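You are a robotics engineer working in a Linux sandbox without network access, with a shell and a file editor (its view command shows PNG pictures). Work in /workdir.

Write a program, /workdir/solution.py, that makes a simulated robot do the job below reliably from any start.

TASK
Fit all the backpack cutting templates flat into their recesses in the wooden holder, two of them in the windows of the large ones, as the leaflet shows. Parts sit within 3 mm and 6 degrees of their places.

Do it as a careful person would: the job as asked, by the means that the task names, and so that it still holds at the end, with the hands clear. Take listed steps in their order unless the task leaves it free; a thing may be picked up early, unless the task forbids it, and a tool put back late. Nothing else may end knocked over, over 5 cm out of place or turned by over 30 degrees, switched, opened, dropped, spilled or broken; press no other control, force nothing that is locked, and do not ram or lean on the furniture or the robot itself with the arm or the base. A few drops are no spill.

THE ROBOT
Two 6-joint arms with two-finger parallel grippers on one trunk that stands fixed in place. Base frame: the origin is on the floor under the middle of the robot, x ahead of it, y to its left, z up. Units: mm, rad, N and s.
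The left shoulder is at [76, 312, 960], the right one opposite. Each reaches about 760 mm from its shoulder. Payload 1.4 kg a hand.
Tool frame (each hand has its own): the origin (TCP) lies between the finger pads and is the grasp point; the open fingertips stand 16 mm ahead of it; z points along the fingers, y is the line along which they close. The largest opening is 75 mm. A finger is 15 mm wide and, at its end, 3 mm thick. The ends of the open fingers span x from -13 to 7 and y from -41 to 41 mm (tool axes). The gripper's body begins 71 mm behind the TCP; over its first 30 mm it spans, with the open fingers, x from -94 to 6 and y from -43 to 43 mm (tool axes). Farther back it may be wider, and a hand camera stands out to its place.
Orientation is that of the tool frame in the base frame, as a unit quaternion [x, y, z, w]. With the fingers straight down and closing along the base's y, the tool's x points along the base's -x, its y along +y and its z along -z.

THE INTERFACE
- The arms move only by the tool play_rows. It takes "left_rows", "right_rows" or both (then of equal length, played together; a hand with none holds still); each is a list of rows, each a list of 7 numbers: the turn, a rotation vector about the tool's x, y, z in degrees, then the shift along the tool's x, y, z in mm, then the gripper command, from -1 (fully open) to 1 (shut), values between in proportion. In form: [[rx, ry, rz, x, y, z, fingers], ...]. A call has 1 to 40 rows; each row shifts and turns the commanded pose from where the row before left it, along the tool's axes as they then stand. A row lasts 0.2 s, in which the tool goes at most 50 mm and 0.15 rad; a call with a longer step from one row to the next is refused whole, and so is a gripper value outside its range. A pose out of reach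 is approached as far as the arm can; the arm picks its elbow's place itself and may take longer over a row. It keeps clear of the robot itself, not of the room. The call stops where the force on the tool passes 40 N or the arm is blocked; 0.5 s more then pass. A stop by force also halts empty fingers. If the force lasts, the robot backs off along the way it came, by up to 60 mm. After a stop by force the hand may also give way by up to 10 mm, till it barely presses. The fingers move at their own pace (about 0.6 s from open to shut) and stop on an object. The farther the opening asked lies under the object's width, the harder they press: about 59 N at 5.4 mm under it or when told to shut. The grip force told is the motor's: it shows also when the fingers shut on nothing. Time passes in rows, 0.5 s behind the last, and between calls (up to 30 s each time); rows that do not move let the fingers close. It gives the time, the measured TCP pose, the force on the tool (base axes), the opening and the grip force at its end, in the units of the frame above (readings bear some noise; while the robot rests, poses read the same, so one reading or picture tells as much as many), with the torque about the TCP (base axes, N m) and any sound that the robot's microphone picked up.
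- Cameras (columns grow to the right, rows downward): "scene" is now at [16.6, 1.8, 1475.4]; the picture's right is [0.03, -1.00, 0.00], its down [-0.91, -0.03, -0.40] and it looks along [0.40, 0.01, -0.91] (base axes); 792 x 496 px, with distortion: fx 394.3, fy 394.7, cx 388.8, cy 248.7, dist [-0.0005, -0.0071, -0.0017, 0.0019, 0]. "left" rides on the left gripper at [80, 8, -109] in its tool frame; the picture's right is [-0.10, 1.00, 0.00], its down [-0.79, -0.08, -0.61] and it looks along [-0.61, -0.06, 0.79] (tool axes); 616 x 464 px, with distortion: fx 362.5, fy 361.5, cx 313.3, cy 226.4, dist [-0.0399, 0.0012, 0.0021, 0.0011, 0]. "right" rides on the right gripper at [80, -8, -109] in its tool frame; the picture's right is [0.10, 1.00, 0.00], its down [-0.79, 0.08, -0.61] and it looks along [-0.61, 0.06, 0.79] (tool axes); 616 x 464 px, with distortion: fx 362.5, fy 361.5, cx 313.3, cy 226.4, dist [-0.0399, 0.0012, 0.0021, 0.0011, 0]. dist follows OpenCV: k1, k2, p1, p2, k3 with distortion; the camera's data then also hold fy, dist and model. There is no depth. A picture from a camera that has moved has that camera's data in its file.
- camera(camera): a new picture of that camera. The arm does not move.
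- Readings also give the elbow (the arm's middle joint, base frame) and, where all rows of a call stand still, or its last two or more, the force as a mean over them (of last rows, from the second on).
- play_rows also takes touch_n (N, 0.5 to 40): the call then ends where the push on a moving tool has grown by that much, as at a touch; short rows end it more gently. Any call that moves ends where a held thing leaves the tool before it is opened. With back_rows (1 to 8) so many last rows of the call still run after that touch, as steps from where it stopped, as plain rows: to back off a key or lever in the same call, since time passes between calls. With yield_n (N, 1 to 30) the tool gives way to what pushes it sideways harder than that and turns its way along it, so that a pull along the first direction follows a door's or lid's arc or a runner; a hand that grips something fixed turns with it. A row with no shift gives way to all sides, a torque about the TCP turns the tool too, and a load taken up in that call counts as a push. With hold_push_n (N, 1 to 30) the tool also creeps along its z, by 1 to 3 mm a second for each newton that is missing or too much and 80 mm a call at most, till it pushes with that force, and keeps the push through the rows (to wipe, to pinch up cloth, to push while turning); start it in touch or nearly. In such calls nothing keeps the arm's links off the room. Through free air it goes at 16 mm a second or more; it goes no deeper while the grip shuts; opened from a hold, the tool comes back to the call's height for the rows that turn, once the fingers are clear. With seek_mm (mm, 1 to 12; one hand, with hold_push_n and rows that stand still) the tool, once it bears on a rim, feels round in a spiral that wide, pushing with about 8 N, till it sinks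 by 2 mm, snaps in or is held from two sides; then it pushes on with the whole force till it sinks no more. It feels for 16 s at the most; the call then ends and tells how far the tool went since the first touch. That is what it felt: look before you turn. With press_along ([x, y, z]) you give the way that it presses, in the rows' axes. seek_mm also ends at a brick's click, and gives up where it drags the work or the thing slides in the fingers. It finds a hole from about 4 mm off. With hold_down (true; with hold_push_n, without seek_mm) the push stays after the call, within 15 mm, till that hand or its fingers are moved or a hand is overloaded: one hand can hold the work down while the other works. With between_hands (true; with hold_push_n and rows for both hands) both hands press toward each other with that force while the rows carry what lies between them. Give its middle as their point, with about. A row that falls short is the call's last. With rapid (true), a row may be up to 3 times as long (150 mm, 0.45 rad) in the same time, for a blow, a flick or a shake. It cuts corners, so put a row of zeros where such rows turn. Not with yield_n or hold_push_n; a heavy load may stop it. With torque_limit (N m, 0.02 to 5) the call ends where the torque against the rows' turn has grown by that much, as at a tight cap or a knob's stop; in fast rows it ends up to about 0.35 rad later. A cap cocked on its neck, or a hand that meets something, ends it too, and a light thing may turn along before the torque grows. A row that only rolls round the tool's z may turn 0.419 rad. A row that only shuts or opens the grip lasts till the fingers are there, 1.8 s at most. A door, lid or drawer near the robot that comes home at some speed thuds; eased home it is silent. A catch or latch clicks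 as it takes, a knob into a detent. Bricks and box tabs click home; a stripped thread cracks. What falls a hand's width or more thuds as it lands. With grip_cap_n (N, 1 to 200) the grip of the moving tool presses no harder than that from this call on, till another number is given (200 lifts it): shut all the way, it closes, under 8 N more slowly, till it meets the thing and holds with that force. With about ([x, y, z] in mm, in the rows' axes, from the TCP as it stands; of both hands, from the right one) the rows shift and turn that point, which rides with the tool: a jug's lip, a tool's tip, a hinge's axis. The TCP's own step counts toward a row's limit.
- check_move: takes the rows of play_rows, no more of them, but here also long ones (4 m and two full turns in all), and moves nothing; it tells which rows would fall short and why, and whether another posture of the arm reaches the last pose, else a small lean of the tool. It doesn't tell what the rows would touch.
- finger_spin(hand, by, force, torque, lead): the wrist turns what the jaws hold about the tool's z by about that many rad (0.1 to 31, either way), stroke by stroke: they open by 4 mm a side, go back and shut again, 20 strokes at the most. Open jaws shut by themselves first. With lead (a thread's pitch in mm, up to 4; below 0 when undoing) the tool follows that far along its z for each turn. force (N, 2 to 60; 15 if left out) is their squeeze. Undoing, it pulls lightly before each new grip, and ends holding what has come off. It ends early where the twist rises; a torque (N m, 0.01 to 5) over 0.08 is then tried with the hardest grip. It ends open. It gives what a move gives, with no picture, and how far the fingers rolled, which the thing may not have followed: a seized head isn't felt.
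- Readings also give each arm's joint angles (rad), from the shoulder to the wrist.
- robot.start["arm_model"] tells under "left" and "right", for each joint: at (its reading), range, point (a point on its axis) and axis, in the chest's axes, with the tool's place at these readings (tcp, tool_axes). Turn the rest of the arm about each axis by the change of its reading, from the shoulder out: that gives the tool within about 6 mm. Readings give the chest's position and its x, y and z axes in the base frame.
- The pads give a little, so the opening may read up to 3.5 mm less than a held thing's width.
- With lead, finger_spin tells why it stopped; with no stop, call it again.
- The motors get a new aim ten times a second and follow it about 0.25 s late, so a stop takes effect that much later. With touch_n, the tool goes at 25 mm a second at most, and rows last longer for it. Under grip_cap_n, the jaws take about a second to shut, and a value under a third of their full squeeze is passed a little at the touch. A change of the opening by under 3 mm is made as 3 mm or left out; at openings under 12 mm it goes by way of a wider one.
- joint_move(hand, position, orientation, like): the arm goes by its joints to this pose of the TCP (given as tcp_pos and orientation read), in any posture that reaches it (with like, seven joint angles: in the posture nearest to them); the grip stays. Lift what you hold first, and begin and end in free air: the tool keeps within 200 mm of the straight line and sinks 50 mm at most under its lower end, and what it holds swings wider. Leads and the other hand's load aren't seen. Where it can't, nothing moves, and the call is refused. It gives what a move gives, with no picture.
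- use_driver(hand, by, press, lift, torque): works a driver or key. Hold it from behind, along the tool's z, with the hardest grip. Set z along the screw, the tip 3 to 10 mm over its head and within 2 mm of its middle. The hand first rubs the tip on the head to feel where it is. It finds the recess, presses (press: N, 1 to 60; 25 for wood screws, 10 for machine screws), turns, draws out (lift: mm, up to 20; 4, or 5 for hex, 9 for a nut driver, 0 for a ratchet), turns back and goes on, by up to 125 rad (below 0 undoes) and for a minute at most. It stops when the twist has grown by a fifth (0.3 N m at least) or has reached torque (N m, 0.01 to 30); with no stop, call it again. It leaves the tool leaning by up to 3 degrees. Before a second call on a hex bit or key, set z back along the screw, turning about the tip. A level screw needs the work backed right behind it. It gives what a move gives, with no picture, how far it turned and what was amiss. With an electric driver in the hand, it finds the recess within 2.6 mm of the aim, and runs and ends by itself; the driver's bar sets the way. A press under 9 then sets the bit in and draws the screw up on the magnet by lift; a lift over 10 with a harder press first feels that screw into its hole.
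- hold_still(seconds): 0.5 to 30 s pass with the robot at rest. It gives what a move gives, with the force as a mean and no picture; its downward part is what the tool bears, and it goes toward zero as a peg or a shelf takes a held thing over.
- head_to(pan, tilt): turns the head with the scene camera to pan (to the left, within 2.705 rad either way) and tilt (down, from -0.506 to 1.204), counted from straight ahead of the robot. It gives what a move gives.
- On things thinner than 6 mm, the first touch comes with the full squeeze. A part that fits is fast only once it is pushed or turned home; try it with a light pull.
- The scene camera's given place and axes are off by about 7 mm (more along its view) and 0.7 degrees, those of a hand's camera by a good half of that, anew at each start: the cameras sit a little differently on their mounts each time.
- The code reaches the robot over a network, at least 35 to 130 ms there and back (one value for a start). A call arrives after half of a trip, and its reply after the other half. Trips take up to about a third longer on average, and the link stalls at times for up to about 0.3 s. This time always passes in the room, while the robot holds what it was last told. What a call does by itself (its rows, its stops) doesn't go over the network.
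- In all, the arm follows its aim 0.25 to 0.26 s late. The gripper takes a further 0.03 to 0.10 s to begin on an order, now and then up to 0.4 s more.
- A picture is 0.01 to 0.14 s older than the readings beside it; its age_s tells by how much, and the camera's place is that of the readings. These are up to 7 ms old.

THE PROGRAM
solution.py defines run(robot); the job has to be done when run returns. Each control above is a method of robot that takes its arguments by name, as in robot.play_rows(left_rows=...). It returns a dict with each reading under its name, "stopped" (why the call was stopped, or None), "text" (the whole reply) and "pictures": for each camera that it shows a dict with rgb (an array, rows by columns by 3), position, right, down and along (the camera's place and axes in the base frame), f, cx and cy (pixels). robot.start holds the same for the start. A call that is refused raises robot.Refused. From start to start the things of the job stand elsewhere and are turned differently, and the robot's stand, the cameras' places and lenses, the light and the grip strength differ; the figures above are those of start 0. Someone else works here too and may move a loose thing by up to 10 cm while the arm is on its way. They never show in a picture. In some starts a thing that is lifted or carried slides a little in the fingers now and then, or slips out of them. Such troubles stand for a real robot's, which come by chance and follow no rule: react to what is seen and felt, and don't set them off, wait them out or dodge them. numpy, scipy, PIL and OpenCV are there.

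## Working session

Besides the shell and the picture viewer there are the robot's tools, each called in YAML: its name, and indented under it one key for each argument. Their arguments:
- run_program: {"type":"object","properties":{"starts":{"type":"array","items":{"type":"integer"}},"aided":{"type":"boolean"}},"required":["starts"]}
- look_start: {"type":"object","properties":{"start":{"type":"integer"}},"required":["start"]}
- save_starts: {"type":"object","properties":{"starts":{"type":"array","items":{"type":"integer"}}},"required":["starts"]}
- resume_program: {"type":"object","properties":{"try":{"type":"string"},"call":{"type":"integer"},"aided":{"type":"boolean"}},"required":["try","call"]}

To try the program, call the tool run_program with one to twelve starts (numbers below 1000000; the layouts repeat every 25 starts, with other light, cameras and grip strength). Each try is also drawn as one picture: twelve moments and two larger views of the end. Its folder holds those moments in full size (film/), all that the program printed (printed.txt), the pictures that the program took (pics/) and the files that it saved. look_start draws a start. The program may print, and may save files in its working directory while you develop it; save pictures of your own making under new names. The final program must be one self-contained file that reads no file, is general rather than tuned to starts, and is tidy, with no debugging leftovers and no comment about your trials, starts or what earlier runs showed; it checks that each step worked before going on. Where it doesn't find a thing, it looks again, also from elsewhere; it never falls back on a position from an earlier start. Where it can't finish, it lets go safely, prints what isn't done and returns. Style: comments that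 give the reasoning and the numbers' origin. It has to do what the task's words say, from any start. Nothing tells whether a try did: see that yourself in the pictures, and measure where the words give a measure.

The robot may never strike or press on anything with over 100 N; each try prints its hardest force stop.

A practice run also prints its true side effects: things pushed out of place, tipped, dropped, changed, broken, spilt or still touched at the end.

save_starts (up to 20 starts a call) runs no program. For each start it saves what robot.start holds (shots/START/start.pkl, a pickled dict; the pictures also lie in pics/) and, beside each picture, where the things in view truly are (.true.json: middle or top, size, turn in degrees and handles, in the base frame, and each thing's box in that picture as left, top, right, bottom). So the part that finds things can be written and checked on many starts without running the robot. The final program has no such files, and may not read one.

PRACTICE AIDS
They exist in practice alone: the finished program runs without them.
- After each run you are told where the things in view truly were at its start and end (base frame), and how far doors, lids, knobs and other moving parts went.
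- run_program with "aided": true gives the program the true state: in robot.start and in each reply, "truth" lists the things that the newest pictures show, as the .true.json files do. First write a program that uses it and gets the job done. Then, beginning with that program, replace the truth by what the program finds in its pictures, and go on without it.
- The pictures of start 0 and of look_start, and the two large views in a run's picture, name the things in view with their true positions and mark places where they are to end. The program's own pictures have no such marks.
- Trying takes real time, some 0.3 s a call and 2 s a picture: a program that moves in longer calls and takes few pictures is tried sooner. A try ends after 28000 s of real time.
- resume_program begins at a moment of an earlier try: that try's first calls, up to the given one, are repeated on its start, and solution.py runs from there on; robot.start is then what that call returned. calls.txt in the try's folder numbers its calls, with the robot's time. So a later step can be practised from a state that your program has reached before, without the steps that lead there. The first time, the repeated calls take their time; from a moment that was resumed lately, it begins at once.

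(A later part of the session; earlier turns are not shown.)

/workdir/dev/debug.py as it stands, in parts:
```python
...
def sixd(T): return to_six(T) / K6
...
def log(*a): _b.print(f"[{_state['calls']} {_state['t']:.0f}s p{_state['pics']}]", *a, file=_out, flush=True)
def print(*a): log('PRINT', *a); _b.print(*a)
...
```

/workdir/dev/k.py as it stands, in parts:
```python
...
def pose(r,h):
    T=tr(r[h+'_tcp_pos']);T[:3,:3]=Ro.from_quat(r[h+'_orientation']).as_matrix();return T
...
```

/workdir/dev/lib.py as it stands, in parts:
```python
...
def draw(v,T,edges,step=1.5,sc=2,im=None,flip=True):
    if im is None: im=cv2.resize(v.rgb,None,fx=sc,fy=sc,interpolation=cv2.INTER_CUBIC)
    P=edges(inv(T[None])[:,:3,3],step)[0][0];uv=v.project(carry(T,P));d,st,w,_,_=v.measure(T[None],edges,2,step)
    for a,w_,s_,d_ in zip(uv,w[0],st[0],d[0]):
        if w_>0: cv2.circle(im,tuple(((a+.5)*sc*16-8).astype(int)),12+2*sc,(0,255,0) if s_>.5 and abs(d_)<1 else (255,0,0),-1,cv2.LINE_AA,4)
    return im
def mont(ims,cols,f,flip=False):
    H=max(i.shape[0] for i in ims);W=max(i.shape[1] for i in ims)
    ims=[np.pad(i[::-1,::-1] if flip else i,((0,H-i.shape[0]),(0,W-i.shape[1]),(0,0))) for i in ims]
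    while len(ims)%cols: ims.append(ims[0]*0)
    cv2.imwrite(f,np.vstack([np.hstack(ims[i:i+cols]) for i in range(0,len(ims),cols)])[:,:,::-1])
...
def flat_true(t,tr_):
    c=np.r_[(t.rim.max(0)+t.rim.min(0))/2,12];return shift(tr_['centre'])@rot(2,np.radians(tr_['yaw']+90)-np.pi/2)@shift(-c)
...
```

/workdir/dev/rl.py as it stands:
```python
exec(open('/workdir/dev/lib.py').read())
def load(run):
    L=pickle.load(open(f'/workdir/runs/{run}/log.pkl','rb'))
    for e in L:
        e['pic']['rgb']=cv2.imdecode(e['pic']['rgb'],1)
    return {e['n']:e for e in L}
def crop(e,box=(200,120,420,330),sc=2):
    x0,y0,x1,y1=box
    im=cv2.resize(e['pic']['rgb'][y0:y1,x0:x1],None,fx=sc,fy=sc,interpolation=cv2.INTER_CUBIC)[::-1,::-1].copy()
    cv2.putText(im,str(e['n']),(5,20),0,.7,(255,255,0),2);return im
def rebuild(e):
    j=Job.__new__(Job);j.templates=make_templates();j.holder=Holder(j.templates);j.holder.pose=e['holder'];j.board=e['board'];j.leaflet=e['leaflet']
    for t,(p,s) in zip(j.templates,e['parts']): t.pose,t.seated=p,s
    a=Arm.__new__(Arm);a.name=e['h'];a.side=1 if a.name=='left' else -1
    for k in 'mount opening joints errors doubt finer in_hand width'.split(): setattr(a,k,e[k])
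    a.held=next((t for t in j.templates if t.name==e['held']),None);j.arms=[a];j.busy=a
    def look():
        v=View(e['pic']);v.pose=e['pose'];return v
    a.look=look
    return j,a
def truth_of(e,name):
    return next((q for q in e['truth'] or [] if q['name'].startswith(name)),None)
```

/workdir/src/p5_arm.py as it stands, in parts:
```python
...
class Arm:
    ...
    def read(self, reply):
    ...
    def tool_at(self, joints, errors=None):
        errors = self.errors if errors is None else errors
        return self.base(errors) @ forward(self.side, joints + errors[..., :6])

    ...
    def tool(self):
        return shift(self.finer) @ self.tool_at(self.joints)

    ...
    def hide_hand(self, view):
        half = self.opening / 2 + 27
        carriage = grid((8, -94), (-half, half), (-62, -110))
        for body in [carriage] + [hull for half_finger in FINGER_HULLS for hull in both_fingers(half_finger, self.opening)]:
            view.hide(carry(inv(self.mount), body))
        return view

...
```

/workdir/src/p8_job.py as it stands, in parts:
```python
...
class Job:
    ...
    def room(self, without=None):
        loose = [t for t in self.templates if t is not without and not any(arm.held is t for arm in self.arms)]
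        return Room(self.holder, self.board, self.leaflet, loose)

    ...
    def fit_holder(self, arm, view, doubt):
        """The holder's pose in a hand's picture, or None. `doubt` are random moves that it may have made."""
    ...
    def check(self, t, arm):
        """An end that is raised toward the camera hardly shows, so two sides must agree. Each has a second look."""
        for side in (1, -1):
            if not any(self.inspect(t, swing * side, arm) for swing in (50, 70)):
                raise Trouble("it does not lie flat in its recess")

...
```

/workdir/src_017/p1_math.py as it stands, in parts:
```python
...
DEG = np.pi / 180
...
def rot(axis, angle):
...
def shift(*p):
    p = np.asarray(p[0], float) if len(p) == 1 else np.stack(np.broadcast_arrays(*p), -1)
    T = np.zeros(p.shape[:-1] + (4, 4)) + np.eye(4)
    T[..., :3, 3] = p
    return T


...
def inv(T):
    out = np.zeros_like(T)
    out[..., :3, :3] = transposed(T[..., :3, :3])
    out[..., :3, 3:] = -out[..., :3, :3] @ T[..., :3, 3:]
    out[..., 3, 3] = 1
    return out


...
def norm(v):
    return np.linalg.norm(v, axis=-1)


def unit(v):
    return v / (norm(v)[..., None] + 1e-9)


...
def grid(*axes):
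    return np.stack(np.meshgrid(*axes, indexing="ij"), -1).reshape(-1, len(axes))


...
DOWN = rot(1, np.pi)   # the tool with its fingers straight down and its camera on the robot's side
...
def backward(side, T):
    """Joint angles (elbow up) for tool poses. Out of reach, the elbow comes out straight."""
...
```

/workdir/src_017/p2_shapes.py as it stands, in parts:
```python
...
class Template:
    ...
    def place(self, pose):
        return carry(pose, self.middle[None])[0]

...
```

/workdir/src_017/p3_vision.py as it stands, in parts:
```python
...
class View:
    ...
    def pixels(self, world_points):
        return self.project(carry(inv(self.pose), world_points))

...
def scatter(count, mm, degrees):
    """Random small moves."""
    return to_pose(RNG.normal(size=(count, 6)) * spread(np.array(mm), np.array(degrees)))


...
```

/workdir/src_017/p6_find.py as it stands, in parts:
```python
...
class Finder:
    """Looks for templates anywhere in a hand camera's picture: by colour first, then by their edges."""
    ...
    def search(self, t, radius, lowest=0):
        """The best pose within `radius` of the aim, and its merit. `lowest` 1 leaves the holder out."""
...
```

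```bash
cd /workdir && cat > dev/q5.py <<'E'
exec(open('/workdir/dev/rl.py').read())
import glob
arms=[]
for f in sorted(glob.glob('/workdir/runs/01[78]*/log.pkl')):
    L=pickle.load(open(f,'rb'))
    e0=[e for e in L if e['n']>12 and truth_of(e,'template holder')][0]
    q=truth_of(e0,'template holder')
    c=np.array(q['centre'],float)
    H=e0['holder']
    true=shift(c[0],c[1],786)@rot(2,q['yaw']*DEG)
    W=true@inv(H)
    for h,side in(('left',1),('right',-1)):
        E=[e for e in L if e['h']==h and e['n']>12]
        j,a=rebuild(E[0]); a.side=side
        a.W=W;a.run=f.split('/')[-2];a.Q=np.array([e['joints'] for e in E]);a.held=None;del a.look
        arms.append(a)
pickle.dump([(a.run,a.side,a.errors,a.W,a.Q) for a in arms],open('/workdir/dev/arms.pkl','wb'))
res=[]
for x,y,z,p in grid((250,350,450,550),(100,200,250,300,350,450),(800,900,985),(0,20)):
    D=[]
    for a in arms:
        R=shift(x,y*a.side,z)@rot(1,-p*DEG)@DOWN; q=backward(a.side,R)
        D.append((a.W@a.tool_at(q)-R)[:3,3]*[1,a.side,1])
    D=np.array(D); res.append((np.sqrt((D**2).sum(1).mean()),x,y,z,p,D.mean(0),D.std(0),np.abs(D).max(0)))
for r in sorted(res,key=lambda r:r[0])[:12]: print(r)
for a in arms:
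    qt=backward(a.side,a.W@a.tool_at(a.Q))
    print(a.run,a.side,f'q3min {np.sort(qt[:,2])[:3]/DEG} q4max {qt[:,3].max()/DEG:.0f}', a.errors[3]/DEG)
    if '66' in a.run and a.side<0:
        for rd in([-20.2,19.8,70,78.4,90.2,-.4],[-19.9,45.3,44.9,69.9,90.2,0],[-19.9,49.5,39.4,55.7,89.9,0],[-19.9,51.1,37.5,57.4,89.9,0],[27.5,54.5,38.9,68.3,93.6,105.7]):
                print(rd,backward(a.side,a.W@a.tool_at(np.array(rd)*DEG))/DEG)
E
python dev/q5.py
```

```text
(np.float64(2.452994695912789), np.int64(450), np.int64(300), np.int64(985), np.int64(0), array([-0.72, -0.19,  1.63]), array([1.41, 0.7 , 0.56]), array([3.54, 2.15, 2.83]))
(np.float64(2.5237076478078144), np.int64(350), np.int64(300), np.int64(985), np.int64(0), array([-1.52, -0.37,  0.7 ]), array([1.4 , 1.  , 0.69]), array([4.84, 3.1 , 2.16]))
(np.float64(2.6057883471823966), np.int64(450), np.int64(300), np.int64(900), np.int64(0), array([-1.37, -0.18,  1.54]), array([1.33, 0.66, 0.56]), array([4.56, 2.09, 2.77]))
(np.float64(2.6957481168342836), np.int64(450), np.int64(250), np.int64(985), np.int64(0), array([-0.54,  0.08,  1.62]), array([1.28, 1.56, 0.52]), array([2.81, 6.92, 2.7 ]))
(np.float64(2.7795855622246854), np.int64(450), np.int64(250), np.int64(900), np.int64(0), array([-1.19,  0.26,  1.51]), array([1.18, 1.52, 0.52]), array([3.93, 6.76, 2.63]))
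(np.float64(2.8039607999251586), np.int64(450), np.int64(350), np.int64(985), np.int64(0), array([-0.78, -0.46,  1.65]), array([1.53, 1.24, 0.66]), array([4.05, 3.23, 3.08]))
(np.float64(2.8636726886451935), np.int64(350), np.int64(300), np.int64(900), np.int64(0), array([-2.04, -0.35,  0.86]), array([1.38, 0.9 , 0.66]), array([5.66, 2.75, 2.26]))
(np.float64(2.8650443730147623), np.int64(350), np.int64(250), np.int64(985), np.int64(0), array([-1.34,  0.1 ,  0.67]), array([1.27, 1.97, 0.68]), array([4.13, 8.25, 1.95]))
(np.float64(2.9332393529598355), np.int64(250), np.int64(300), np.int64(985), np.int64(0), array([-1.58, -0.54, -0.12]), array([1.4 , 1.7 , 0.97]), array([4.94, 4.04, 2.41]))
(np.float64(2.990187571837876), np.int64(450), np.int64(350), np.int64(900), np.int64(0), array([-1.43, -0.62,  1.54]), array([1.45, 1.26, 0.66]), array([5.08, 3.4 , 2.99]))
(np.float64(3.0625754439861277), np.int64(450), np.int64(300), np.int64(800), np.int64(0), array([-1.74, -0.16,  1.87]), array([1.36, 0.81, 0.56]), array([5.12, 2.46, 2.98]))
(np.float64(3.104389235490901), np.int64(350), np.int64(350), np.int64(985), np.int64(0), array([-1.6 , -0.85,  0.71]), array([1.51, 1.74, 0.74]), array([5.37, 4.5 , 2.31]))
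017_start27 1 q3min [13.76 13.76 13.76] q4max 89 1.7322705215477963
017_start27 -1 q3min [36.4  37.62 38.16] q4max 83 -1.6610132236005728
017_start28 1 q3min [36.38 38.75 39.37] q4max 82 0.07037605496961077
017_start28 -1 q3min [30.28 31.46 35.35] q4max 78 1.1072599683203455
017_start29 1 q3min [38.18 38.27 41.3 ] q4max 82 -0.6289830527415756
017_start29 -1 q3min [13.76 13.76 22.53] q4max 89 3.500867334191242
017_start30 1 q3min [36.98 37.31 43.04] q4max 80 0.07993903605254442
017_start30 -1 q3min [48.98 53.48 53.83] q4max 74 -3.198291407827105
017_start33 1 q3min [35.3  36.51 36.88] q4max 76 1.8417793448796267
017_start33 -1 q3min [31.26 31.82 32.87] q4max 80 3.5866831871273215
017_start34 1 q3min [34.11 34.88 35.55] q4max 76 1.9526045733815218
017_start34 -1 q3min [33.57 35.06 36.57] q4max 77 0.12006586973978542
017_start37 1 q3min [38.86 39.21 39.74] q4max 76 -2.3214558467570305
017_start37 -1 q3min [32.82 33.34 34.78] q4max 83 0.42533310846063455
017_start38 1 q3min [27.95 34.54 35.02] q4max 85 1.032968083742424
017_start38 -1 q3min [42.1  46.29 46.39] q4max 82 -1.4538290755420034
017_start39 1 q3min [34.53 35.74 36.52] q4max 84 0.5408344556536324
017_start39 -1 q3min [44.19 45.01 45.43] q4max 78 -2.537195201192623
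017_start45 1 q3min [33.4  38.07 40.67] q4max 76 3.0183729938974393
017_start45 -1 q3min [39.   43.64 44.72] q4max 73 -1.830234931944922
017_start46 1 q3min [32.5  33.51 40.39] q4max 77 1.2422734706788925
017_start46 -1 q3min [33.76 42.58 44.53] q4max 79 -2.659022892407375
017_start47 1 q3min [25.9  29.09 31.73] q4max 87 3.5785496380094957
017_start47 -1 q3min [35.24 36.48 41.01] q4max 79 0.8375073681221592
018_start50 1 q3min [36.05 37.03 38.16] q4max 76 -0.5555150160989866
018_start50 -1 q3min [39.25 41.98 44.11] q4max 77 -2.7672899399575086
018_start51 1 q3min [35.48 39.16 42.34] q4max 80 -0.2420646926867675
018_start51 -1 q3min [36.48 38.07 46.8 ] q4max 76 -1.2344925948958567
018_start52 1 q3min [25.24 27.54 28.33] q4max 77 1.9219284203442577
018_start52 -1 q3min [27.57 28.13 37.28] q4max 78 -1.5162007330927603
018_start54 1 q3min [38.25 40.15 40.35] q4max 82 -0.3998482540605401
018_start54 -1 q3min [13.76 13.76 13.76] q4max 89 3.5515185398114855
018_start56 1 q3min [33.52 34.7  36.15] q4max 80 1.7038835281584883
018_start56 -1 q3min [47.85 51.06 52.51] q4max 76 -4.082981787387354
018_start57 1 q3min [43.17 43.34 43.47] q4max 78 0.1969137115958112
018_start57 -1 q3min [48.25 50.23 50.33] q4max 76 -3.6042651225772646
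018_start60 1 q3min [54.67 54.84 54.91] q4max 70 -5.627303814999857
018_start60 -1 q3min [42.5  44.27 47.33] q4max 76 -2.2751543759399198
018_start61 1 q3min [46.32 47.07 48.61] q4max 76 -2.341868148865614
018_start61 -1 q3min [33.19 34.25 34.84] q4max 80 0.11868388198715706
018_start63 1 q3min [35.38 36.63 36.75] q4max 83 1.0343961508887762
018_start63 -1 q3min [39.96 41.18 42.19] q4max 75 -1.55264464253631
018_start64 1 q3min [36.36 37.05 37.05] q4max 84 0.2072130309856572
018_start64 -1 q3min [42.96 43.21 43.56] q4max 77 -2.983771569552411
018_start65 1 q3min [38.58 39.39 40.81] q4max 76 -1.4674915049330781
018_start65 -1 q3min [27.91 31.73 34.98] q4max 80 0.6713109753116162
018_start66 1 q3min [35.71 36.08 36.21] q4max 84 1.1936000693610793
018_start66 -1 q3min [13.76 13.76 13.76] q4max 91 9.783946974891368
[-20.2, 19.8, 70, 78.4, 90.2, -0.4] [-19.01  30.13  57.5   91.2   88.53  -0.59]
[-19.9, 45.3, 44.9, 69.9, 90.2, 0] [-19.02  63.72  13.76  93.26  88.66  -0.5 ]
[-19.9, 49.5, 39.4, 55.7, 89.9, 0] [-19.07  65.11  13.76  76.36  88.6   -0.63]
[-19.9, 51.1, 37.5, 57.4, 89.9, 0] [-19.08  65.74  13.76  77.14  88.57  -0.62]
[27.5, 54.5, 38.9, 68.3, 93.6, 105.7] [ 24.85  69.21  13.76  89.17  91.27 101.73]
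```

```bash
cd /workdir && grep -h MOVED runs/018*/out.txt | grep -v "template template" | awk '{$1="";$2="";$3="";print}' | grep -E "holder|board|leaflet|offcut" | head -20; echo; for f in runs/018*/out.txt; do echo $f; grep MOVED $f | grep -vE "holder|board|leaflet" | cut -c1-150 | head -12; done | head -150
```

```text
   MOVED play_rows template holder [482. -90. 777.] -90.0 0 -> [483. -88. 777.] -90.0 0

runs/018_start50/out.txt
[75 308s p32]   MOVED play_rows front panel template [ 514. -272.  780.] -96.0 0 -> [ 516. -272.  780.] -96.0 0
[188 539s p59]   MOVED play_rows left gusset template [ 519. -358.  780.] 90.0 0 -> [ 521. -359.  780.] 90.0 0
[220 607s p66]   MOVED play_rows right gusset template [495. 307. 780.] 70.0 0 -> [496. 309. 780.] 70.0 1
[316 798s p86]   MOVED play_rows right strap template [ 515. -418.  780.] 90.0 0 -> [ 513. -418.  780.] 91.0 0
[340 856s p92]   MOVED play_rows handle template [398. 211. 780.] 96.0 0 -> [405. 207. 780.] 96.0 0
[386 956s p100]   MOVED play_rows side pocket template [ 342. -225.  770.] 90.0 44 -> [ 341. -223.  770.] 90.0 43
runs/018_start51/out.txt
[95 300s p38]   MOVED play_rows back panel template [464. 292. 780.] 90.0 0 -> [465. 290. 780.] 92.0 0
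[180 469s p59]   MOVED play_rows left gusset template [ 469. -258.  780.] 90.0 0 -> [ 472. -259.  780.] 90.0 0
[250 609s p76]   MOVED play_rows left strap template [353. 490. 762.] 67.0 0 -> [351. 491. 762.] 67.0 0
[311 718s p89]   MOVED play_rows left gusset template [456. 175. 792.] -90.0 0 -> [458. 175. 792.] -89.0 0
[341 772s p96]   MOVED play_rows side pocket template [283. -67. 769.] -172.0 27 -> [280. -67. 762.] -177.0 0
[392 866s p109]   MOVED play_rows bag floor template [350. 395. 780.] 90.0 0 -> [353. 394. 780.] 90.0 0
runs/018_start52/out.txt
[136 380s p47]   MOVED play_rows lash patch template [417.  -3. 780.] 45.0 1 -> [420.  -1. 780.] 45.0 1
[195 499s p61]   MOVED play_rows left gusset template [ 569. -258.  780.] 90.0 0 -> [ 573. -257.  780.] 90.0 0
[236 589s p70]   MOVED play_rows right gusset template [588. 380. 780.] 98.0 0 -> [590. 382. 780.] 98.0 0
[244 606s p72]   MOVED play_rows right gusset template [ 431. -220.  783.] 75.0 1 -> [ 431. -221.  780.] 76.0 0
[279 687s p79]   MOVED play_rows left strap template [632. 487. 757.] 171.0 90 -> [636. 487. 757.] -156.0 94
[288 701s p81]   MOVED play_rows left strap template [466. 351. 795.] 96.0 34 -> [461. 342. 780.] 88.0 0
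[377 884s p101]   MOVED play_rows side pocket template [ 450. -165.  780.] 0 0 -> [ 447. -168.  780.] -1.0 0
runs/018_start54/out.txt
[85 345s p36]   MOVED play_rows front panel template [ 564. -322.  780.] -96.0 0 -> [ 566. -323.  780.] -96.0 0
[155 503s p53]   MOVED play_rows lash patch template [ 480. -370.  786.] -98.0 40 -> [ 476. -371.  780.] -107.0 0
[259 710s p77]   MOVED play_rows right gusset template [ 420. -281.  782.] 16.0 2 -> [ 420. -280.  780.] 16.0 0
[331 856s p93]   MOVED play_rows right strap template [ 557. -502.  776.] 29.0 22 -> [ 556. -511.  773.] 36.0 19
[334 861s p93]   MOVED play_rows right strap template [ 556. -511.  773.] 36.0 19 -> [ 550. -507.  777.] 37.0 21
[342 874s p95]   MOVED play_rows right strap template [ 458. -302.  783.] 90.0 1 -> [ 457. -300.  780.] 89.0 0
[350 886s p96]   MOVED play_rows right strap template [ 457. -300.  780.] 89.0 0 -> [ 455. -300.  780.] 90.0 0
[380 943s p103]   MOVED play_rows handle template [456. 155. 780.] -10.0 0 -> [458. 155. 782.] -10.0 1
[393 966s p106]   MOVED play_rows left gusset template [556.  25. 792.] -90.0 0 -> [558.  24. 792.] -90.0 0
[428 1025s p114]   MOVED play_rows side pocket template [473.  15. 792.] -90.0 1 -> [475.  14. 792.] -90.0 0
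runs/018_start56/out.txt
[158 487s p53]   MOVED play_rows lash patch template [ 374. -481.  780.] -50.0 112 -> [ 375. -481.  778.] -50.0 113
[166 504s p54]   MOVED play_rows front pocket template [ 400. -440.  780.] 180.0 0 -> [ 397. -438.  780.] -179.0 0
[174 519s p56]   MOVED play_rows lash patch template [ 374. -502.  784.] -34.0 27 -> [ 373. -502.  780.] -29.0 0
[180 534s p57]   MOVED play_rows lash patch template [ 373. -502.  780.] -29.0 0 -> [ 372. -500.  780.] -31.0 0
[254 682s p75]   MOVED play_rows right gusset template [517. 178. 780.] -85.0 0 -> [521. 176. 780.] -86.0 0
[303 777s p85]   MOVED play_rows left strap template [570. 240. 780.] -107.0 0 -> [572. 242. 780.] -126.0 0
[317 804s p89]   MOVED play_rows left strap template [572. 242. 780.] -126.0 0 -> [600. 233. 774.] -92.0 16
[320 808s p89]   MOVED play_rows left strap template [600. 233. 774.] -92.0 16 -> [618. 236. 771.] -88.0 16
[327 817s p90]   MOVED play_rows left strap template [628. 236. 771.] -89.0 15 -> [630. 235. 762.] -83.0 0
[362 881s p98]   MOVED play_rows right strap template [ 537. -549.  777.] 165.0 22 -> [ 537. -555.  775.] 161.0 19
[365 886s p98]   MOVED play_rows right strap template [ 537. -555.  775.] 161.0 19 -> [ 541. -552.  777.] 161.0 21
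[391 938s p104]   MOVED play_rows handle template [406. 105. 780.] -10.0 0 -> [400. 107. 780.] -18.0 0
runs/018_start57/out.txt
[225 605s p69]   MOVED play_rows right gusset template [365. -57. 798.] 105.0 1 -> [367. -56. 798.] 107.0 0
[276 708s p81]   MOVED play_rows right strap template [ 478. -501.  777.] -147.0 21 -> [ 478. -505.  775.] -142.0 20
[309 776s p89]   MOVED play_rows handle template [356. 155. 780.] -10.0 0 -> [356. 152. 780.] -10.0 0
[320 795s p90]   MOVED play_rows left gusset template [456.  25. 792.] -90.0 1 -> [458.  24. 792.] -90.0 0
[320 795s p90]   MOVED play_rows handle template [356. 152. 780.] -10.0 0 -> [359. 157. 780.] -11.0 0
runs/018_start60/out.txt
[153 450s p50]   MOVED play_rows lash patch template [ 405. -417.  785.] 157.0 41 -> [ 400. -420.  780.] 165.0 0
[181 508s p57]   MOVED play_rows front pocket template [ 350. -390.  780.] 180.0 0 -> [ 350. -392.  780.] 180.0 0
[271 686s p78]   MOVED play_rows left strap template [400. 348. 762.] 49.0 0 -> [400. 350. 762.] 50.0 0
[305 753s p86]   MOVED play_rows right strap template [ 465. -468.  780.] 90.0 0 -> [ 467. -469.  780.] 90.0 0
[306 756s p86]   MOVED play_rows right gusset template [ 456. -205.  792.] -90.0 0 -> [ 458. -205.  792.] -90.0 0
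[327 798s p92]   MOVED play_rows handle template [356. 136. 780.] 134.0 0 -> [358. 137. 780.] 136.0 0
[355 854s p99]   MOVED play_rows left gusset template [456.  25. 792.] -90.0 0 -> [458.  24. 792.] -90.0 0
[367 870s p102]   MOVED play_rows handle template [ 374. -200.  794.] -89.0 4 -> [ 374. -199.  792.] -90.0 0
runs/018_start61/out.txt
[131 418s p44]   MOVED play_rows lash patch template [ 363. -527.  760.] -112.0 113 -> [ 362. -529.  760.] -113.0 114
[147 452s p47]   MOVED play_rows lash patch template [ 376. -467.  778.] 174.0 114 -> [ 374. -466.  778.] 172.0 113
[155 467s p49]   MOVED play_rows lash patch template [ 370. -314.  783.] 167.0 19 -> [ 369. -313.  780.] 165.0 0
[163 487s p50]   MOVED play_rows lash patch template [ 369. -313.  780.] 165.0 0 -> [ 367. -313.  780.] 165.0 0
[255 675s p72]   MOVED play_rows right gusset template [420.   7. 798.] -90.0 1 -> [422.   7. 798.] -90.0 0
[318 788s p86]   MOVED play_rows left strap template [507.  63. 792.] -90.0 3 -> [507.  64. 792.] -90.0 0
[349 850s p93]   MOVED play_rows right strap template [ 505. -244.  796.] -90.0 0 -> [ 506. -245.  792.] -90.0 0
[361 882s p96]   MOVED play_rows handle template [393. 143. 780.] -109.0 0 -> [395. 145. 780.] -135.0 3
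[364 885s p96]   MOVED play_rows handle template [395. 145. 780.] -135.0 3 -> [395. 145. 780.] -135.0 0
[373 911s p98]   MOVED play_rows handle template [395. 145. 780.] -135.0 0 -> [397. 145. 780.] -135.0 0
[392 944s p102]   MOVED play_rows handle template [ 424. -200.  792.] 90.0 0 -> [ 425. -200.  793.] 90.0 4
[393 947s p102]   MOVED play_rows handle template [ 425. -200.  793.] 90.0 4 -> [ 424. -200.  792.] 90.0 0
runs/018_start63/out.txt
[73 306s p33]   MOVED play_rows front pocket template [ 450. -340.  780.] 180.0 0 -> [ 459. -369.  780.] -176.0 0
[131 419s p45]   MOVED play_rows back panel template [530. 120. 798.] 150.0 0 -> [529. 121. 800.] 149.0 5
[183 535s p56]   MOVED play_rows lash patch template [427. 224. 786.] -20.0 34 -> [424. 219. 780.] -14.0 0
[192 564s p57]   MOVED play_rows lash patch template [424. 219. 780.] -14.0 0 -> [423. 217. 780.] -14.0 0
[323 848s p88]   MOVED play_rows left strap template [587. 409. 762.] 138.0 0 -> [586. 407. 762.] 138.0 0
[340 876s p91]   MOVED play_rows left strap template [454. 216. 781.] 75.0 1 -> [453. 218. 780.] 74.0 0
[400 992s p104]   MOVED play_rows left gusset template [556.  75. 792.] -90.0 0 -> [558.  74. 792.] -90.0 0
[426 1042s p110]   MOVED play_rows handle template [455. 168. 780.] -179.0 0 -> [454. 166. 780.] 179.0 0
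[443 1086s p113]   MOVED play_rows handle template [417.   6. 780.] -91.0 1 -> [416.   4. 780.] -91.0 0
[509 1217s p128]   MOVED play_rows bag floor template [457. 304. 780.] 163.0 0 -> [456. 302. 780.] 163.0 0
runs/018_start64/out.txt
[146 462s p48]   MOVED play_rows lash patch template [ 452. -412.  780.] -60.0 0 -> [ 450. -411.  780.] -60.0 0
[194 557s p60]   MOVED play_rows left gusset template [ 569. -358.  780.] 90.0 0 -> [ 570. -360.  780.] 90.0 0
[235 641s p69]   MOVED play_rows right gusset template [619. 278. 780.] 88.0 0 -> [621. 280. 780.] 87.0 1
[266 707s p76]   MOVED play_rows right gusset template [ 557. -155.  795.] -92.0 3 -> [ 557. -155.  792.] -90.0 0
[279 739s p79]   MOVED play_rows left strap template [488. 368. 777.] 154.0 23 -> [487. 377. 774.] 144.0 20
[287 751s p81]   MOVED play_rows left strap template [461. 268. 783.] 120.0 1 -> [461. 268. 780.] 120.0 0
[320 812s p89]   MOVED play_rows left strap template [557. 114. 794.] -91.0 1 -> [557. 114. 792.] -90.0 0
runs/018_start65/out.txt
[111 324s p37]   MOVED play_rows lash patch template [ 409. -489.  780.] 177.0 0 -> [ 407. -489.  780.] 177.0 0
[126 349s p41]   MOVED play_rows lash patch template [528. -42. 794.] 179.0 0 -> [528. -42. 792.] 179.0 0
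[187 462s p56]   MOVED play_rows right gusset template [335.  27. 762.] 174.0 0 -> [335.  25. 762.] 174.0 0
[267 609s p75]   MOVED play_rows handle template [388. 157. 780.] -140.0 0 -> [386. 159. 780.] -140.0 0
[291 650s p80]   MOVED play_rows left gusset template [506.  25. 792.] -91.0 1 -> [508.  24. 792.] -90.0 0
[335 722s p90]   MOVED play_rows side pocket template [425.  14. 796.] -90.0 1 -> [425.  14. 792.] -90.0 0
[373 806s p99]   MOVED play_rows back panel template [508. -42. 793.] -90.0 1 -> [509. -40. 792.] -91.0 0
[373 806s p99]   MOVED play_rows front panel template [ 508. -138.  792.] -90.0 0 -> [ 508. -136.  792.] -90.0 0
[373 806s p99]   MOVED play_rows left gusset template [508.  24. 792.] -90.0 0 -> [509.  26. 792.] -90.0 0
[373 806s p99]   MOVED play_rows right gusset template [ 506. -205.  792.] -90.0 0 -> [ 506. -203.  792.] -91.0 0
[373 806s p99]   MOVED play_rows left strap template [506.  64. 792.] -90.0 1 -> [509.  66. 792.] -90.0 0
[373 806s p99]   MOVED play_rows right strap template [ 506. -244.  792.] -91.0 1 -> [ 505. -242.  792.] -90.0 0
runs/018_start66/out.txt
[140 372s p45]   MOVED play_rows back panel template [514. 242. 780.] 90.0 0 -> [516. 241. 780.] 90.0 0
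[220 531s p65]   MOVED play_rows left gusset template [ 519. -308.  780.] 90.0 0 -> [ 518. -310.  780.] 90.0 0
[237 568s p68]   MOVED play_rows left gusset template [415.  24. 798.] 60.0 1 -> [417.  23. 798.] 60.0 0
[251 595s p71]   MOVED play_rows left gusset template [508. 125. 794.] -90.0 1 -> [508. 125. 792.] -90.0 0
[286 668s p80]   MOVED play_rows left strap template [550. 422. 776.] 167.0 19 -> [550. 427. 775.] 165.0 18
[310 720s p86]   MOVED play_rows right strap template [ 515. -368.  780.] 90.0 0 -> [ 512. -369.  780.] 90.0 0
[327 749s p90]   MOVED play_rows right strap template [ 507. -144.  793.] -91.0 3 -> [ 507. -144.  792.] -91.0 0
[376 854s p101]   MOVED play_rows side pocket template [ 400. -215.  780.] 0 0 -> [ 401. -217.  780.] 0 0
[390 878s p104]   MOVED play_rows side pocket template [426. 116. 800.] -90.0 1 -> [425. 115. 792.] -91.0 0
[417 938s p110]   MOVED play_rows bag floor template [424.   9. 794.] -90.0 1 -> [424.   9. 792.] -90.0 0
```

```bash
cd /workdir && for f in runs/01[78]*/out.txt; do grep -A3 -E "\] pick" $f | grep -E "pick|again|grip" | sed "s|^|$(basename $(dirname $f)) |"; done > /tmp/ag.txt; python - <<'E'
import re,numpy as np,collections
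cur=None;D=collections.defaultdict(list)
for l in open('/tmp/ag.txt'):
    m=re.search(r'pick (.*) (left|right) ([\d.]+) pitch (-?\d+) ([\d.]+) (\d+)',l)
    if m: cur=m.groups()
    m=re.search(r'again ([\d.-]+) \[(.*?)\]',l)
    if m and int(cur[5])<3: D[cur[0]].append(([float(x) for x in m.group(2).split()],int(cur[3]),l.split()[0],float(m.group(1))))
np.set_printoptions(precision=1,suppress=True,linewidth=200)
for k,v in D.items():
    a=np.array([x[0] for x in v]); print(k,len(v),'mean',a.mean(0),'sd',a.std(0),'z',np.sort(a[:,2]))
E
```

```text
front panel 25 mean [-1.   1.6  1.6  0.1 -0.2 -0.1] sd [1.9 1.2 1.2 0.1 0.2 0.3] z [-1.1  0.3  0.3  0.4  0.7  0.8  0.9  1.   1.1  1.1  1.1  1.2  1.3  1.4  1.4  1.8  2.   2.1  2.7  2.8  3.   3.1  3.3  3.6  3.8]
back panel 37 mean [-1.3 -1.   1.   0.5  0.2 -0.3] sd [2.7 2.7 1.3 0.6 0.3 0.6] z [-3.3 -1.5 -1.  -0.8 -0.4  0.1  0.2  0.2  0.6  0.6  0.6  0.6  0.7  0.7  0.7  0.7  0.7  0.8  0.8  0.9  1.   1.1  1.2  1.4  1.8  1.8  1.8  1.9  1.9  1.9  1.9  1.9  2.2  2.6  3.   3.   3.2]
lash patch 27 mean [ 0.9 -0.2 -0.4 -0.   0.   0.1] sd [2.5 2.8 1.3 0.1 0.1 0.9] z [-3.6 -2.5 -2.4 -1.8 -1.  -1.  -1.  -1.  -0.9 -0.8 -0.7 -0.7 -0.6 -0.6 -0.5 -0.4 -0.4 -0.3 -0.2  0.2  0.6  1.2  1.4  1.6  1.6  1.8  2.1]
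front pocket 25 mean [-0.9  0.1 -0.2 -0.1  0.1  0. ] sd [1.2 1.8 1.4 0.1 0.2 0.6] z [-2.3 -2.1 -1.7 -1.5 -1.5 -1.3 -1.2 -1.  -1.  -0.9 -0.8 -0.7 -0.6 -0.3 -0.2  0.   0.   0.4  0.4  0.7  0.8  1.5  2.3  2.4  3.6]
left gusset 39 mean [-0.9 -0.9  0.5 -0.   0.1 -0. ] sd [2.7 2.6 1.5 0.2 0.3 0.3] z [-2.8 -2.2 -2.1 -1.7 -1.3 -1.2 -1.  -1.  -0.9 -0.3 -0.2 -0.2 -0.1  0.   0.1  0.1  0.2  0.4  0.4  0.4  0.5  0.6  0.6  0.6  0.7  0.9  0.9  1.1  1.1  1.5  1.8  1.8  1.9  2.2  2.9  3.   3.   3.1  3.5]
right gusset 42 mean [ 0.2  0.8  0.8  0.  -0.   0.4] sd [3.3 2.5 1.3 0.3 0.2 1.2] z [-2.  -1.4 -1.2 -1.2 -0.8 -0.6 -0.5 -0.3 -0.2 -0.1 -0.1 -0.1 -0.   0.2  0.3  0.4  0.4  0.5  0.5  0.7  0.7  0.8  0.8  0.8  0.9  0.9  1.1  1.3  1.4  1.5  1.6  1.6  1.8  1.8  1.8  1.9  2.   2.8  3.1
  3.2  3.2  3.5]
left strap 28 mean [ 0.3  0.   0.  -0.  -0.  -0.5] sd [3.3 2.4 1.9 0.2 0.2 1. ] z [-3.9 -2.8 -2.3 -1.9 -1.8 -1.6 -1.3 -0.9 -0.8 -0.4 -0.3 -0.1 -0.  -0.   0.   0.2  0.2  0.3  0.5  0.6  0.7  0.8  1.1  1.2  1.6  2.2  2.7  6.4]
right strap 20 mean [ 0.5  0.3  0.1 -0.   0.   0.3] sd [2.1 2.3 1.4 0.1 0.2 1. ] z [-2.4 -2.2 -1.2 -1.1 -0.7 -0.6 -0.5 -0.4 -0.3  0.2  0.3  0.3  0.4  0.5  0.7  1.1  1.4  1.6  1.6  3.7]
handle 36 mean [-0.5  0.6  1.6 -0.   0.  -0.2] sd [2.7 2.9 2.2 0.1 0.1 1.4] z [-2.6 -1.7 -1.  -1.  -0.2 -0.1 -0.1  0.2  0.5  0.5  0.5  0.6  0.7  0.7  0.7  0.7  0.7  0.7  0.8  0.9  1.   1.1  1.1  1.3  1.4  1.7  2.1  3.2  4.2  4.6  4.7  4.9  5.   5.4  6.5  6.6]
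side pocket 21 mean [ 0.   0.2  0.9 -0.  -0.  -0.1] sd [2.4 1.9 2.1 0.2 0.1 0.5] z [-3.5 -1.7 -1.6 -0.9 -0.8 -0.7 -0.5 -0.3  1.   1.   1.2  1.3  1.4  1.6  1.7  2.2  2.5  2.6  2.8  4.9  5. ]
bag floor 27 mean [-0.2 -0.3  0.7 -0.  -0.1 -0.1] sd [2.8 1.8 1.3 0.2 0.2 0.4] z [-2.1 -1.9 -0.8 -0.8 -0.6 -0.5 -0.4 -0.2 -0.   0.5  0.7  0.8  0.8  0.8  0.8  0.9  1.   1.2  1.2  1.4  1.5  1.5  2.4  2.6  2.8  2.8  2.8]
```

```bash
cd /workdir && for x in "56 p8[45]" "56 p10[34]" "57 p8[89]" "61 p9[5-8]"; do set -- $x; echo == $1; grep -E " $2\]" runs/018_start$1/out.txt | grep -vE "poise|holder|read" | cut -c1-200; done; cat dev/k5.py
```

```text
== 56
[295 758s p84]   inspect right gusset 0.74 0.76 marks 0.87 [ 0.2  -0.21  0.18  0.28 -0.06 -0.27] [ 0.51  0.09 -0.24  0.82 -0.76 -0.03] -0.22
[295 758s p84] pick left strap left 2.2 pitch 23 12.0 0
[298 768s p85]   again 0.68 [ 4.7   1.52  0.49  0.1  -0.2   0.24] 0.68 [ 4.77  1.58  0.48  0.13 -0.72  0.26]
[303 777s p85]   MOVED play_rows left strap template [570. 240. 780.] -107.0 0 -> [572. 242. 780.] -126.0 0
[304 778s p85]   grip [-3.2   0.18 -0.85 -0.19 -0.25  0.21] 17.7
[307 782s p85] PRINT left strap: the fingers missed it
[307 782s p85] pick left strap left 2.2 pitch 23 12.0 0
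== 56
[384 917s p103]   inspect right strap 0.75 0.77 marks 0.82 [ 0.48 -0.26  0.12  0.07 -0.09 -0.3 ] [ 0.98  0.15 -0.54  0.44 -1.81 -0.07] -0.22
[384 917s p103] pick handle right 1.9 pitch -15 12.0 0
[386 926s p104]   again 0.55 [-2.64 -3.44  6.62  0.03 -0.16 -0.23] 0.59 [-3.05 -3.47  7.81 -0.33 -0.08 -0.17]
[391 938s p104]   MOVED play_rows handle template [406. 105. 780.] -10.0 0 -> [400. 107. 780.] -18.0 0
[392 939s p104]   grip [-0.39  0.13  3.11  0.05 -0.03 -0.09] 20.9
[395 943s p104] PRINT handle: the fingers missed it
[395 943s p104] pick handle right 2.1 pitch 23 12.0 0
== 57
[305 760s p88]   inspect right strap 0.7 0.75 marks 0.84 [ 0.13  0.19  0.24  0.2  -0.2  -0.02] [ 0.76  0.93 -0.48  1.85 -2.47  0.56] -0.49
[305 760s p88] pick handle right 1.9 pitch -15 12.0 0
[307 768s p89]   again 0.43 [ 3.57  4.8   6.46 -0.09  0.09  0.  ] 0.42 [ 4.28  4.64  8.54 -1.8   0.05 -0.24]
[309 776s p89]   MOVED play_rows handle template [356. 155. 780.] -10.0 0 -> [356. 152. 780.] -10.0 0
[313 782s p89]   grip [-0.59 -1.96 -2.22  0.32 -0.46  0.19] 21.3
[316 786s p89] PRINT handle: the fingers missed it
[316 786s p89] pick handle right 2.1 pitch 23 12.0 0
== 61
[354 864s p95]   inspect right strap 0.78 0.81 marks 0.83 [ 0.64  0.02  0.21  0.23 -0.1   0.  ] [ 1.31  0.81 -0.93  1.08 -1.36  0.38] -0.28
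[354 864s p95] pick handle right 2.2 pitch 23 12.0 0
[356 869s p96]   again 0.51 [-5.45  1.07  5.36  0.08  0.27  0.05] 0.51 [-5.23  1.04  5.59  0.25  0.24  0.03]
[361 882s p96]   MOVED play_rows handle template [393. 143. 780.] -109.0 0 -> [395. 145. 780.] -135.0 3
[362 883s p96]   grip [ 1.37 -0.07 -0.5   0.04  0.19 -0.31] 21.1
[364 885s p96]   MOVED play_rows handle template [395. 145. 780.] -135.0 3 -> [395. 145. 780.] -135.0 0
[365 888s p96] PRINT handle: the fingers missed it
[365 888s p96] pick handle right 2.1 pitch -15 12.0 0
[367 893s p97]   again -0.05 [-1.53 10.51  0.69 -0.    0.01 -0.87] 0.88 [ -1.21   1.8    2.26  -0.13  -0.13 -26.67]
[367 893s p97] pick handle right 2.3 pitch 23 12.0 0
[369 899s p98]   again 0.58 [-0.96 -1.01 -1.72  0.02 -0.    0.2 ] 0.6 [-1.89 -1.33 -2.63  0.5   0.36  0.17]
[373 911s p98]   MOVED play_rows handle template [395. 145. 780.] -135.0 0 -> [397. 145. 780.] -135.0 0
[373 911s p98]   grip [ 0.33  1.27  0.47  0.    0.15 -0.4 ] 11.6
exec(open('/workdir/dev/lib.py').read())
import re
def nums(s): return np.array([float(x) for x in re.findall(r'-?\d+\.?\d*(?:e-?\d+)?',s)])
def arm_of(e):
    a=Arm.__new__(Arm);a.side=1 if e['h']=='left' else -1
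    for k in 'mount opening joints errors doubt finer in_hand width'.split(): setattr(a,k,e[k])
    return a
R=[]
for f in sorted(glob.glob(f'/workdir/runs/{sys.argv[1]}*/out.txt')):
    run=f.split('/')[-2];L={e['n']:e for e in pickle.load(open(f.replace('out.txt','log.pkl'),'rb'))};st=None
    for l in open(f):
        m=re.match(r'\[(\d+) (\d+)s p(\d+)\]\s+(\w+)(.*)',l)
        if not m: continue
        p=int(m[3])
        if m[4]=='over': st=(p,to_pose(nums(m[5])*K6))
        if m[4]=='down' and st:
            p0,rel0=st;st=None;e0,e1=L[p0],L[p];a0,a1=arm_of(e0),arm_of(e1);ih=e1['in_hand']
            target=a0.tool@ih@inv(rel0)@shift(0,0,PLATE)@inv(ih);qg=a0.joints_for(target)[0];q1=a1.joints_for(a1.tool)[0]
            rel1=to_pose(nums(m[5])[:6]*K6);seat=a0.tool@ih@inv(rel0);Rz=rot(2,a0.side*e1['joints'][0])[:3,:3]
            read=Rz@((a1.tool@ih)[:3,3]-seat[:3,3]);seen=Rz@seat[:3,:3]@rel1[:3,3];s=np.array([1,-a0.side,1])
            prev=L[p0-1]['joints'] if p0-1 in L else e0['joints']
            R.append((run,p,e0['h'],(q1-qg)/DEG,read*s,(seen-read)*s,np.sign(e0['joints']-prev),(qg-e0['joints'])/DEG))
            if len(sys.argv)>2: print(run[-2:],p,e0['h'][0],'dq',((q1-qg)/DEG).round(1),'read',(read*s).round(1),'hidden',((seen-read)*s).round(1),'came',np.sign(e0['joints']-prev).astype(int),'go',R[-1][-1].round(1))
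for j in range(6):
  for sg in (1,-1):
    a=[r for r in R if r[6][j]==sg];print('joint',j+1,'came',sg,len(a),'read',np.mean([r[4] for r in a],0),np.std([r[4] for r in a],0),'hidden',np.mean([r[5] for r in a],0),np.std([r[5] for r in a],0))
for run in sorted({r[0] for r in R}):
  print(run,*[ (h,sg,np.array([r[5][1] for r in R if r[0]==run and r[2]==h and r[6][0]==sg]).round(1)) for h in ('left','right') for sg in (1,-1)])
print(np.mean([r[3] for r in R],0),np.std([r[3] for r in R],0))
```

```bash
cd /workdir && export OMP_NUM_THREADS=1 OPENBLAS_NUM_THREADS=1 && cat > dev/m1.py <<'E'
exec(open('/workdir/dev/rl.py').read())
ims=[]
for run,p,name in (('018_start56',85,'left strap'),('018_start56',104,'handle'),('018_start57',89,'handle'),('018_start61',96,'handle')):
    L=load(run);e=L[p];j,a=rebuild(e);t=[t for t in j.templates if t.name==name][0]
    q=truth_of(e,'template holder') or truth_of(L[p-1],'template holder');c=q['centre']
    W=shift(c[0],c[1],786)@rot(2,q['yaw']*DEG)@inv(e['holder'])
    tr=truth_of(e,name); true=inv(W)@flat_true(t,tr)
    v=a.hide_hand(a.look())
    hp=j.fit_holder(a,v,scatter(4000,[3,3,1],[.1,.1,.7]))
    f=Finder(v,j.room(t),t.place(t.pose));pose,m=f.check(t,t.pose)
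    print(run,p,name,'joints',e['joints']/DEG)
    print(' before-true',(t.pose-true)[:3,3],' fit-true',(pose-true)[:3,3],m,'holder seen - world',None if hp is None else (sixd(hp@inv(j.holder.pose)), (hp@inv(j.holder.pose)@true-true)[:3,3]))
    print(' sight',unit(true[:3,3]-v.pose[:3,3]),norm(true[:3,3]-v.pose[:3,3]), 'tool z', a.tool[:3,2], 'tool y',a.tool[:3,1])
    im=draw(v,inv(v.pose)@pose,t.edges,sc=3);uv=v.pixels(pose[None,:3,3])[0]*3
    x,y=int(uv[0]),int(uv[1]);ims.append(im[max(0,y-260):y+260,max(0,x-320):x+320])
mont(ims,2,'/workdir/v/m1.png',True)
E
python dev/m1.py
```

```text
018_start56 85 left strap joints [  3.72  47.9   70.99  40.68  76.49 -33.69]
 before-true [-0.93  2.84 -2.05]  fit-true [-0.89 -2.11 -1.59] 0.6791981731728858 holder seen - world (array([-5.43,  4.86, -0.64,  0.41,  0.19, -0.17]), array([-2.17, -2.36, -0.91]))
 sight [ 0.52 -0.5  -0.7 ] 191.9808069498155 tool z [ 0.29 -0.24 -0.93] tool y [0.64 0.77 0.  ]
018_start56 104 handle joints [  59.3    63.71   46.12   70.59  106.11 -102.1 ]
 before-true [-2.    0.92 -4.12]  fit-true [1.19 3.87 2.47] 0.5482692079920455 holder seen - world None
 sight [-0.19  0.   -0.98] 191.36090308661818 tool z [ 0.25 -0.08 -0.97] tool y [-0.31 -0.95  0.  ]
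018_start57 89 handle joints [  66.     63.71   47.33   68.53  103.99 -102.27]
 before-true [-1.12 -1.24 -3.99]  fit-true [3.25 2.86 2.46] 0.4275221823976067 holder seen - world None
 sight [-0.17 -0.01 -0.98] 183.91999108024595 tool z [ 0.26 -0.06 -0.96] tool y [-0.18 -0.98  0.01]
018_start61 96 handle joints [53.51 53.8  60.79 41.83 90.99  6.47]
 before-true [-1.87  0.32 -4.42]  fit-true [0.89 5.17 0.92] 0.5138568860824463 holder seen - world (array([0.21, 6.45, 2.28, 0.37, 0.  , 0.25]), array([-0.43,  3.17,  3.27]))
 sight [ 0.43  0.59 -0.68] 195.81893414985967 tool z [ 0.25  0.29 -0.92] tool y [-0.75  0.66  0.01]
```

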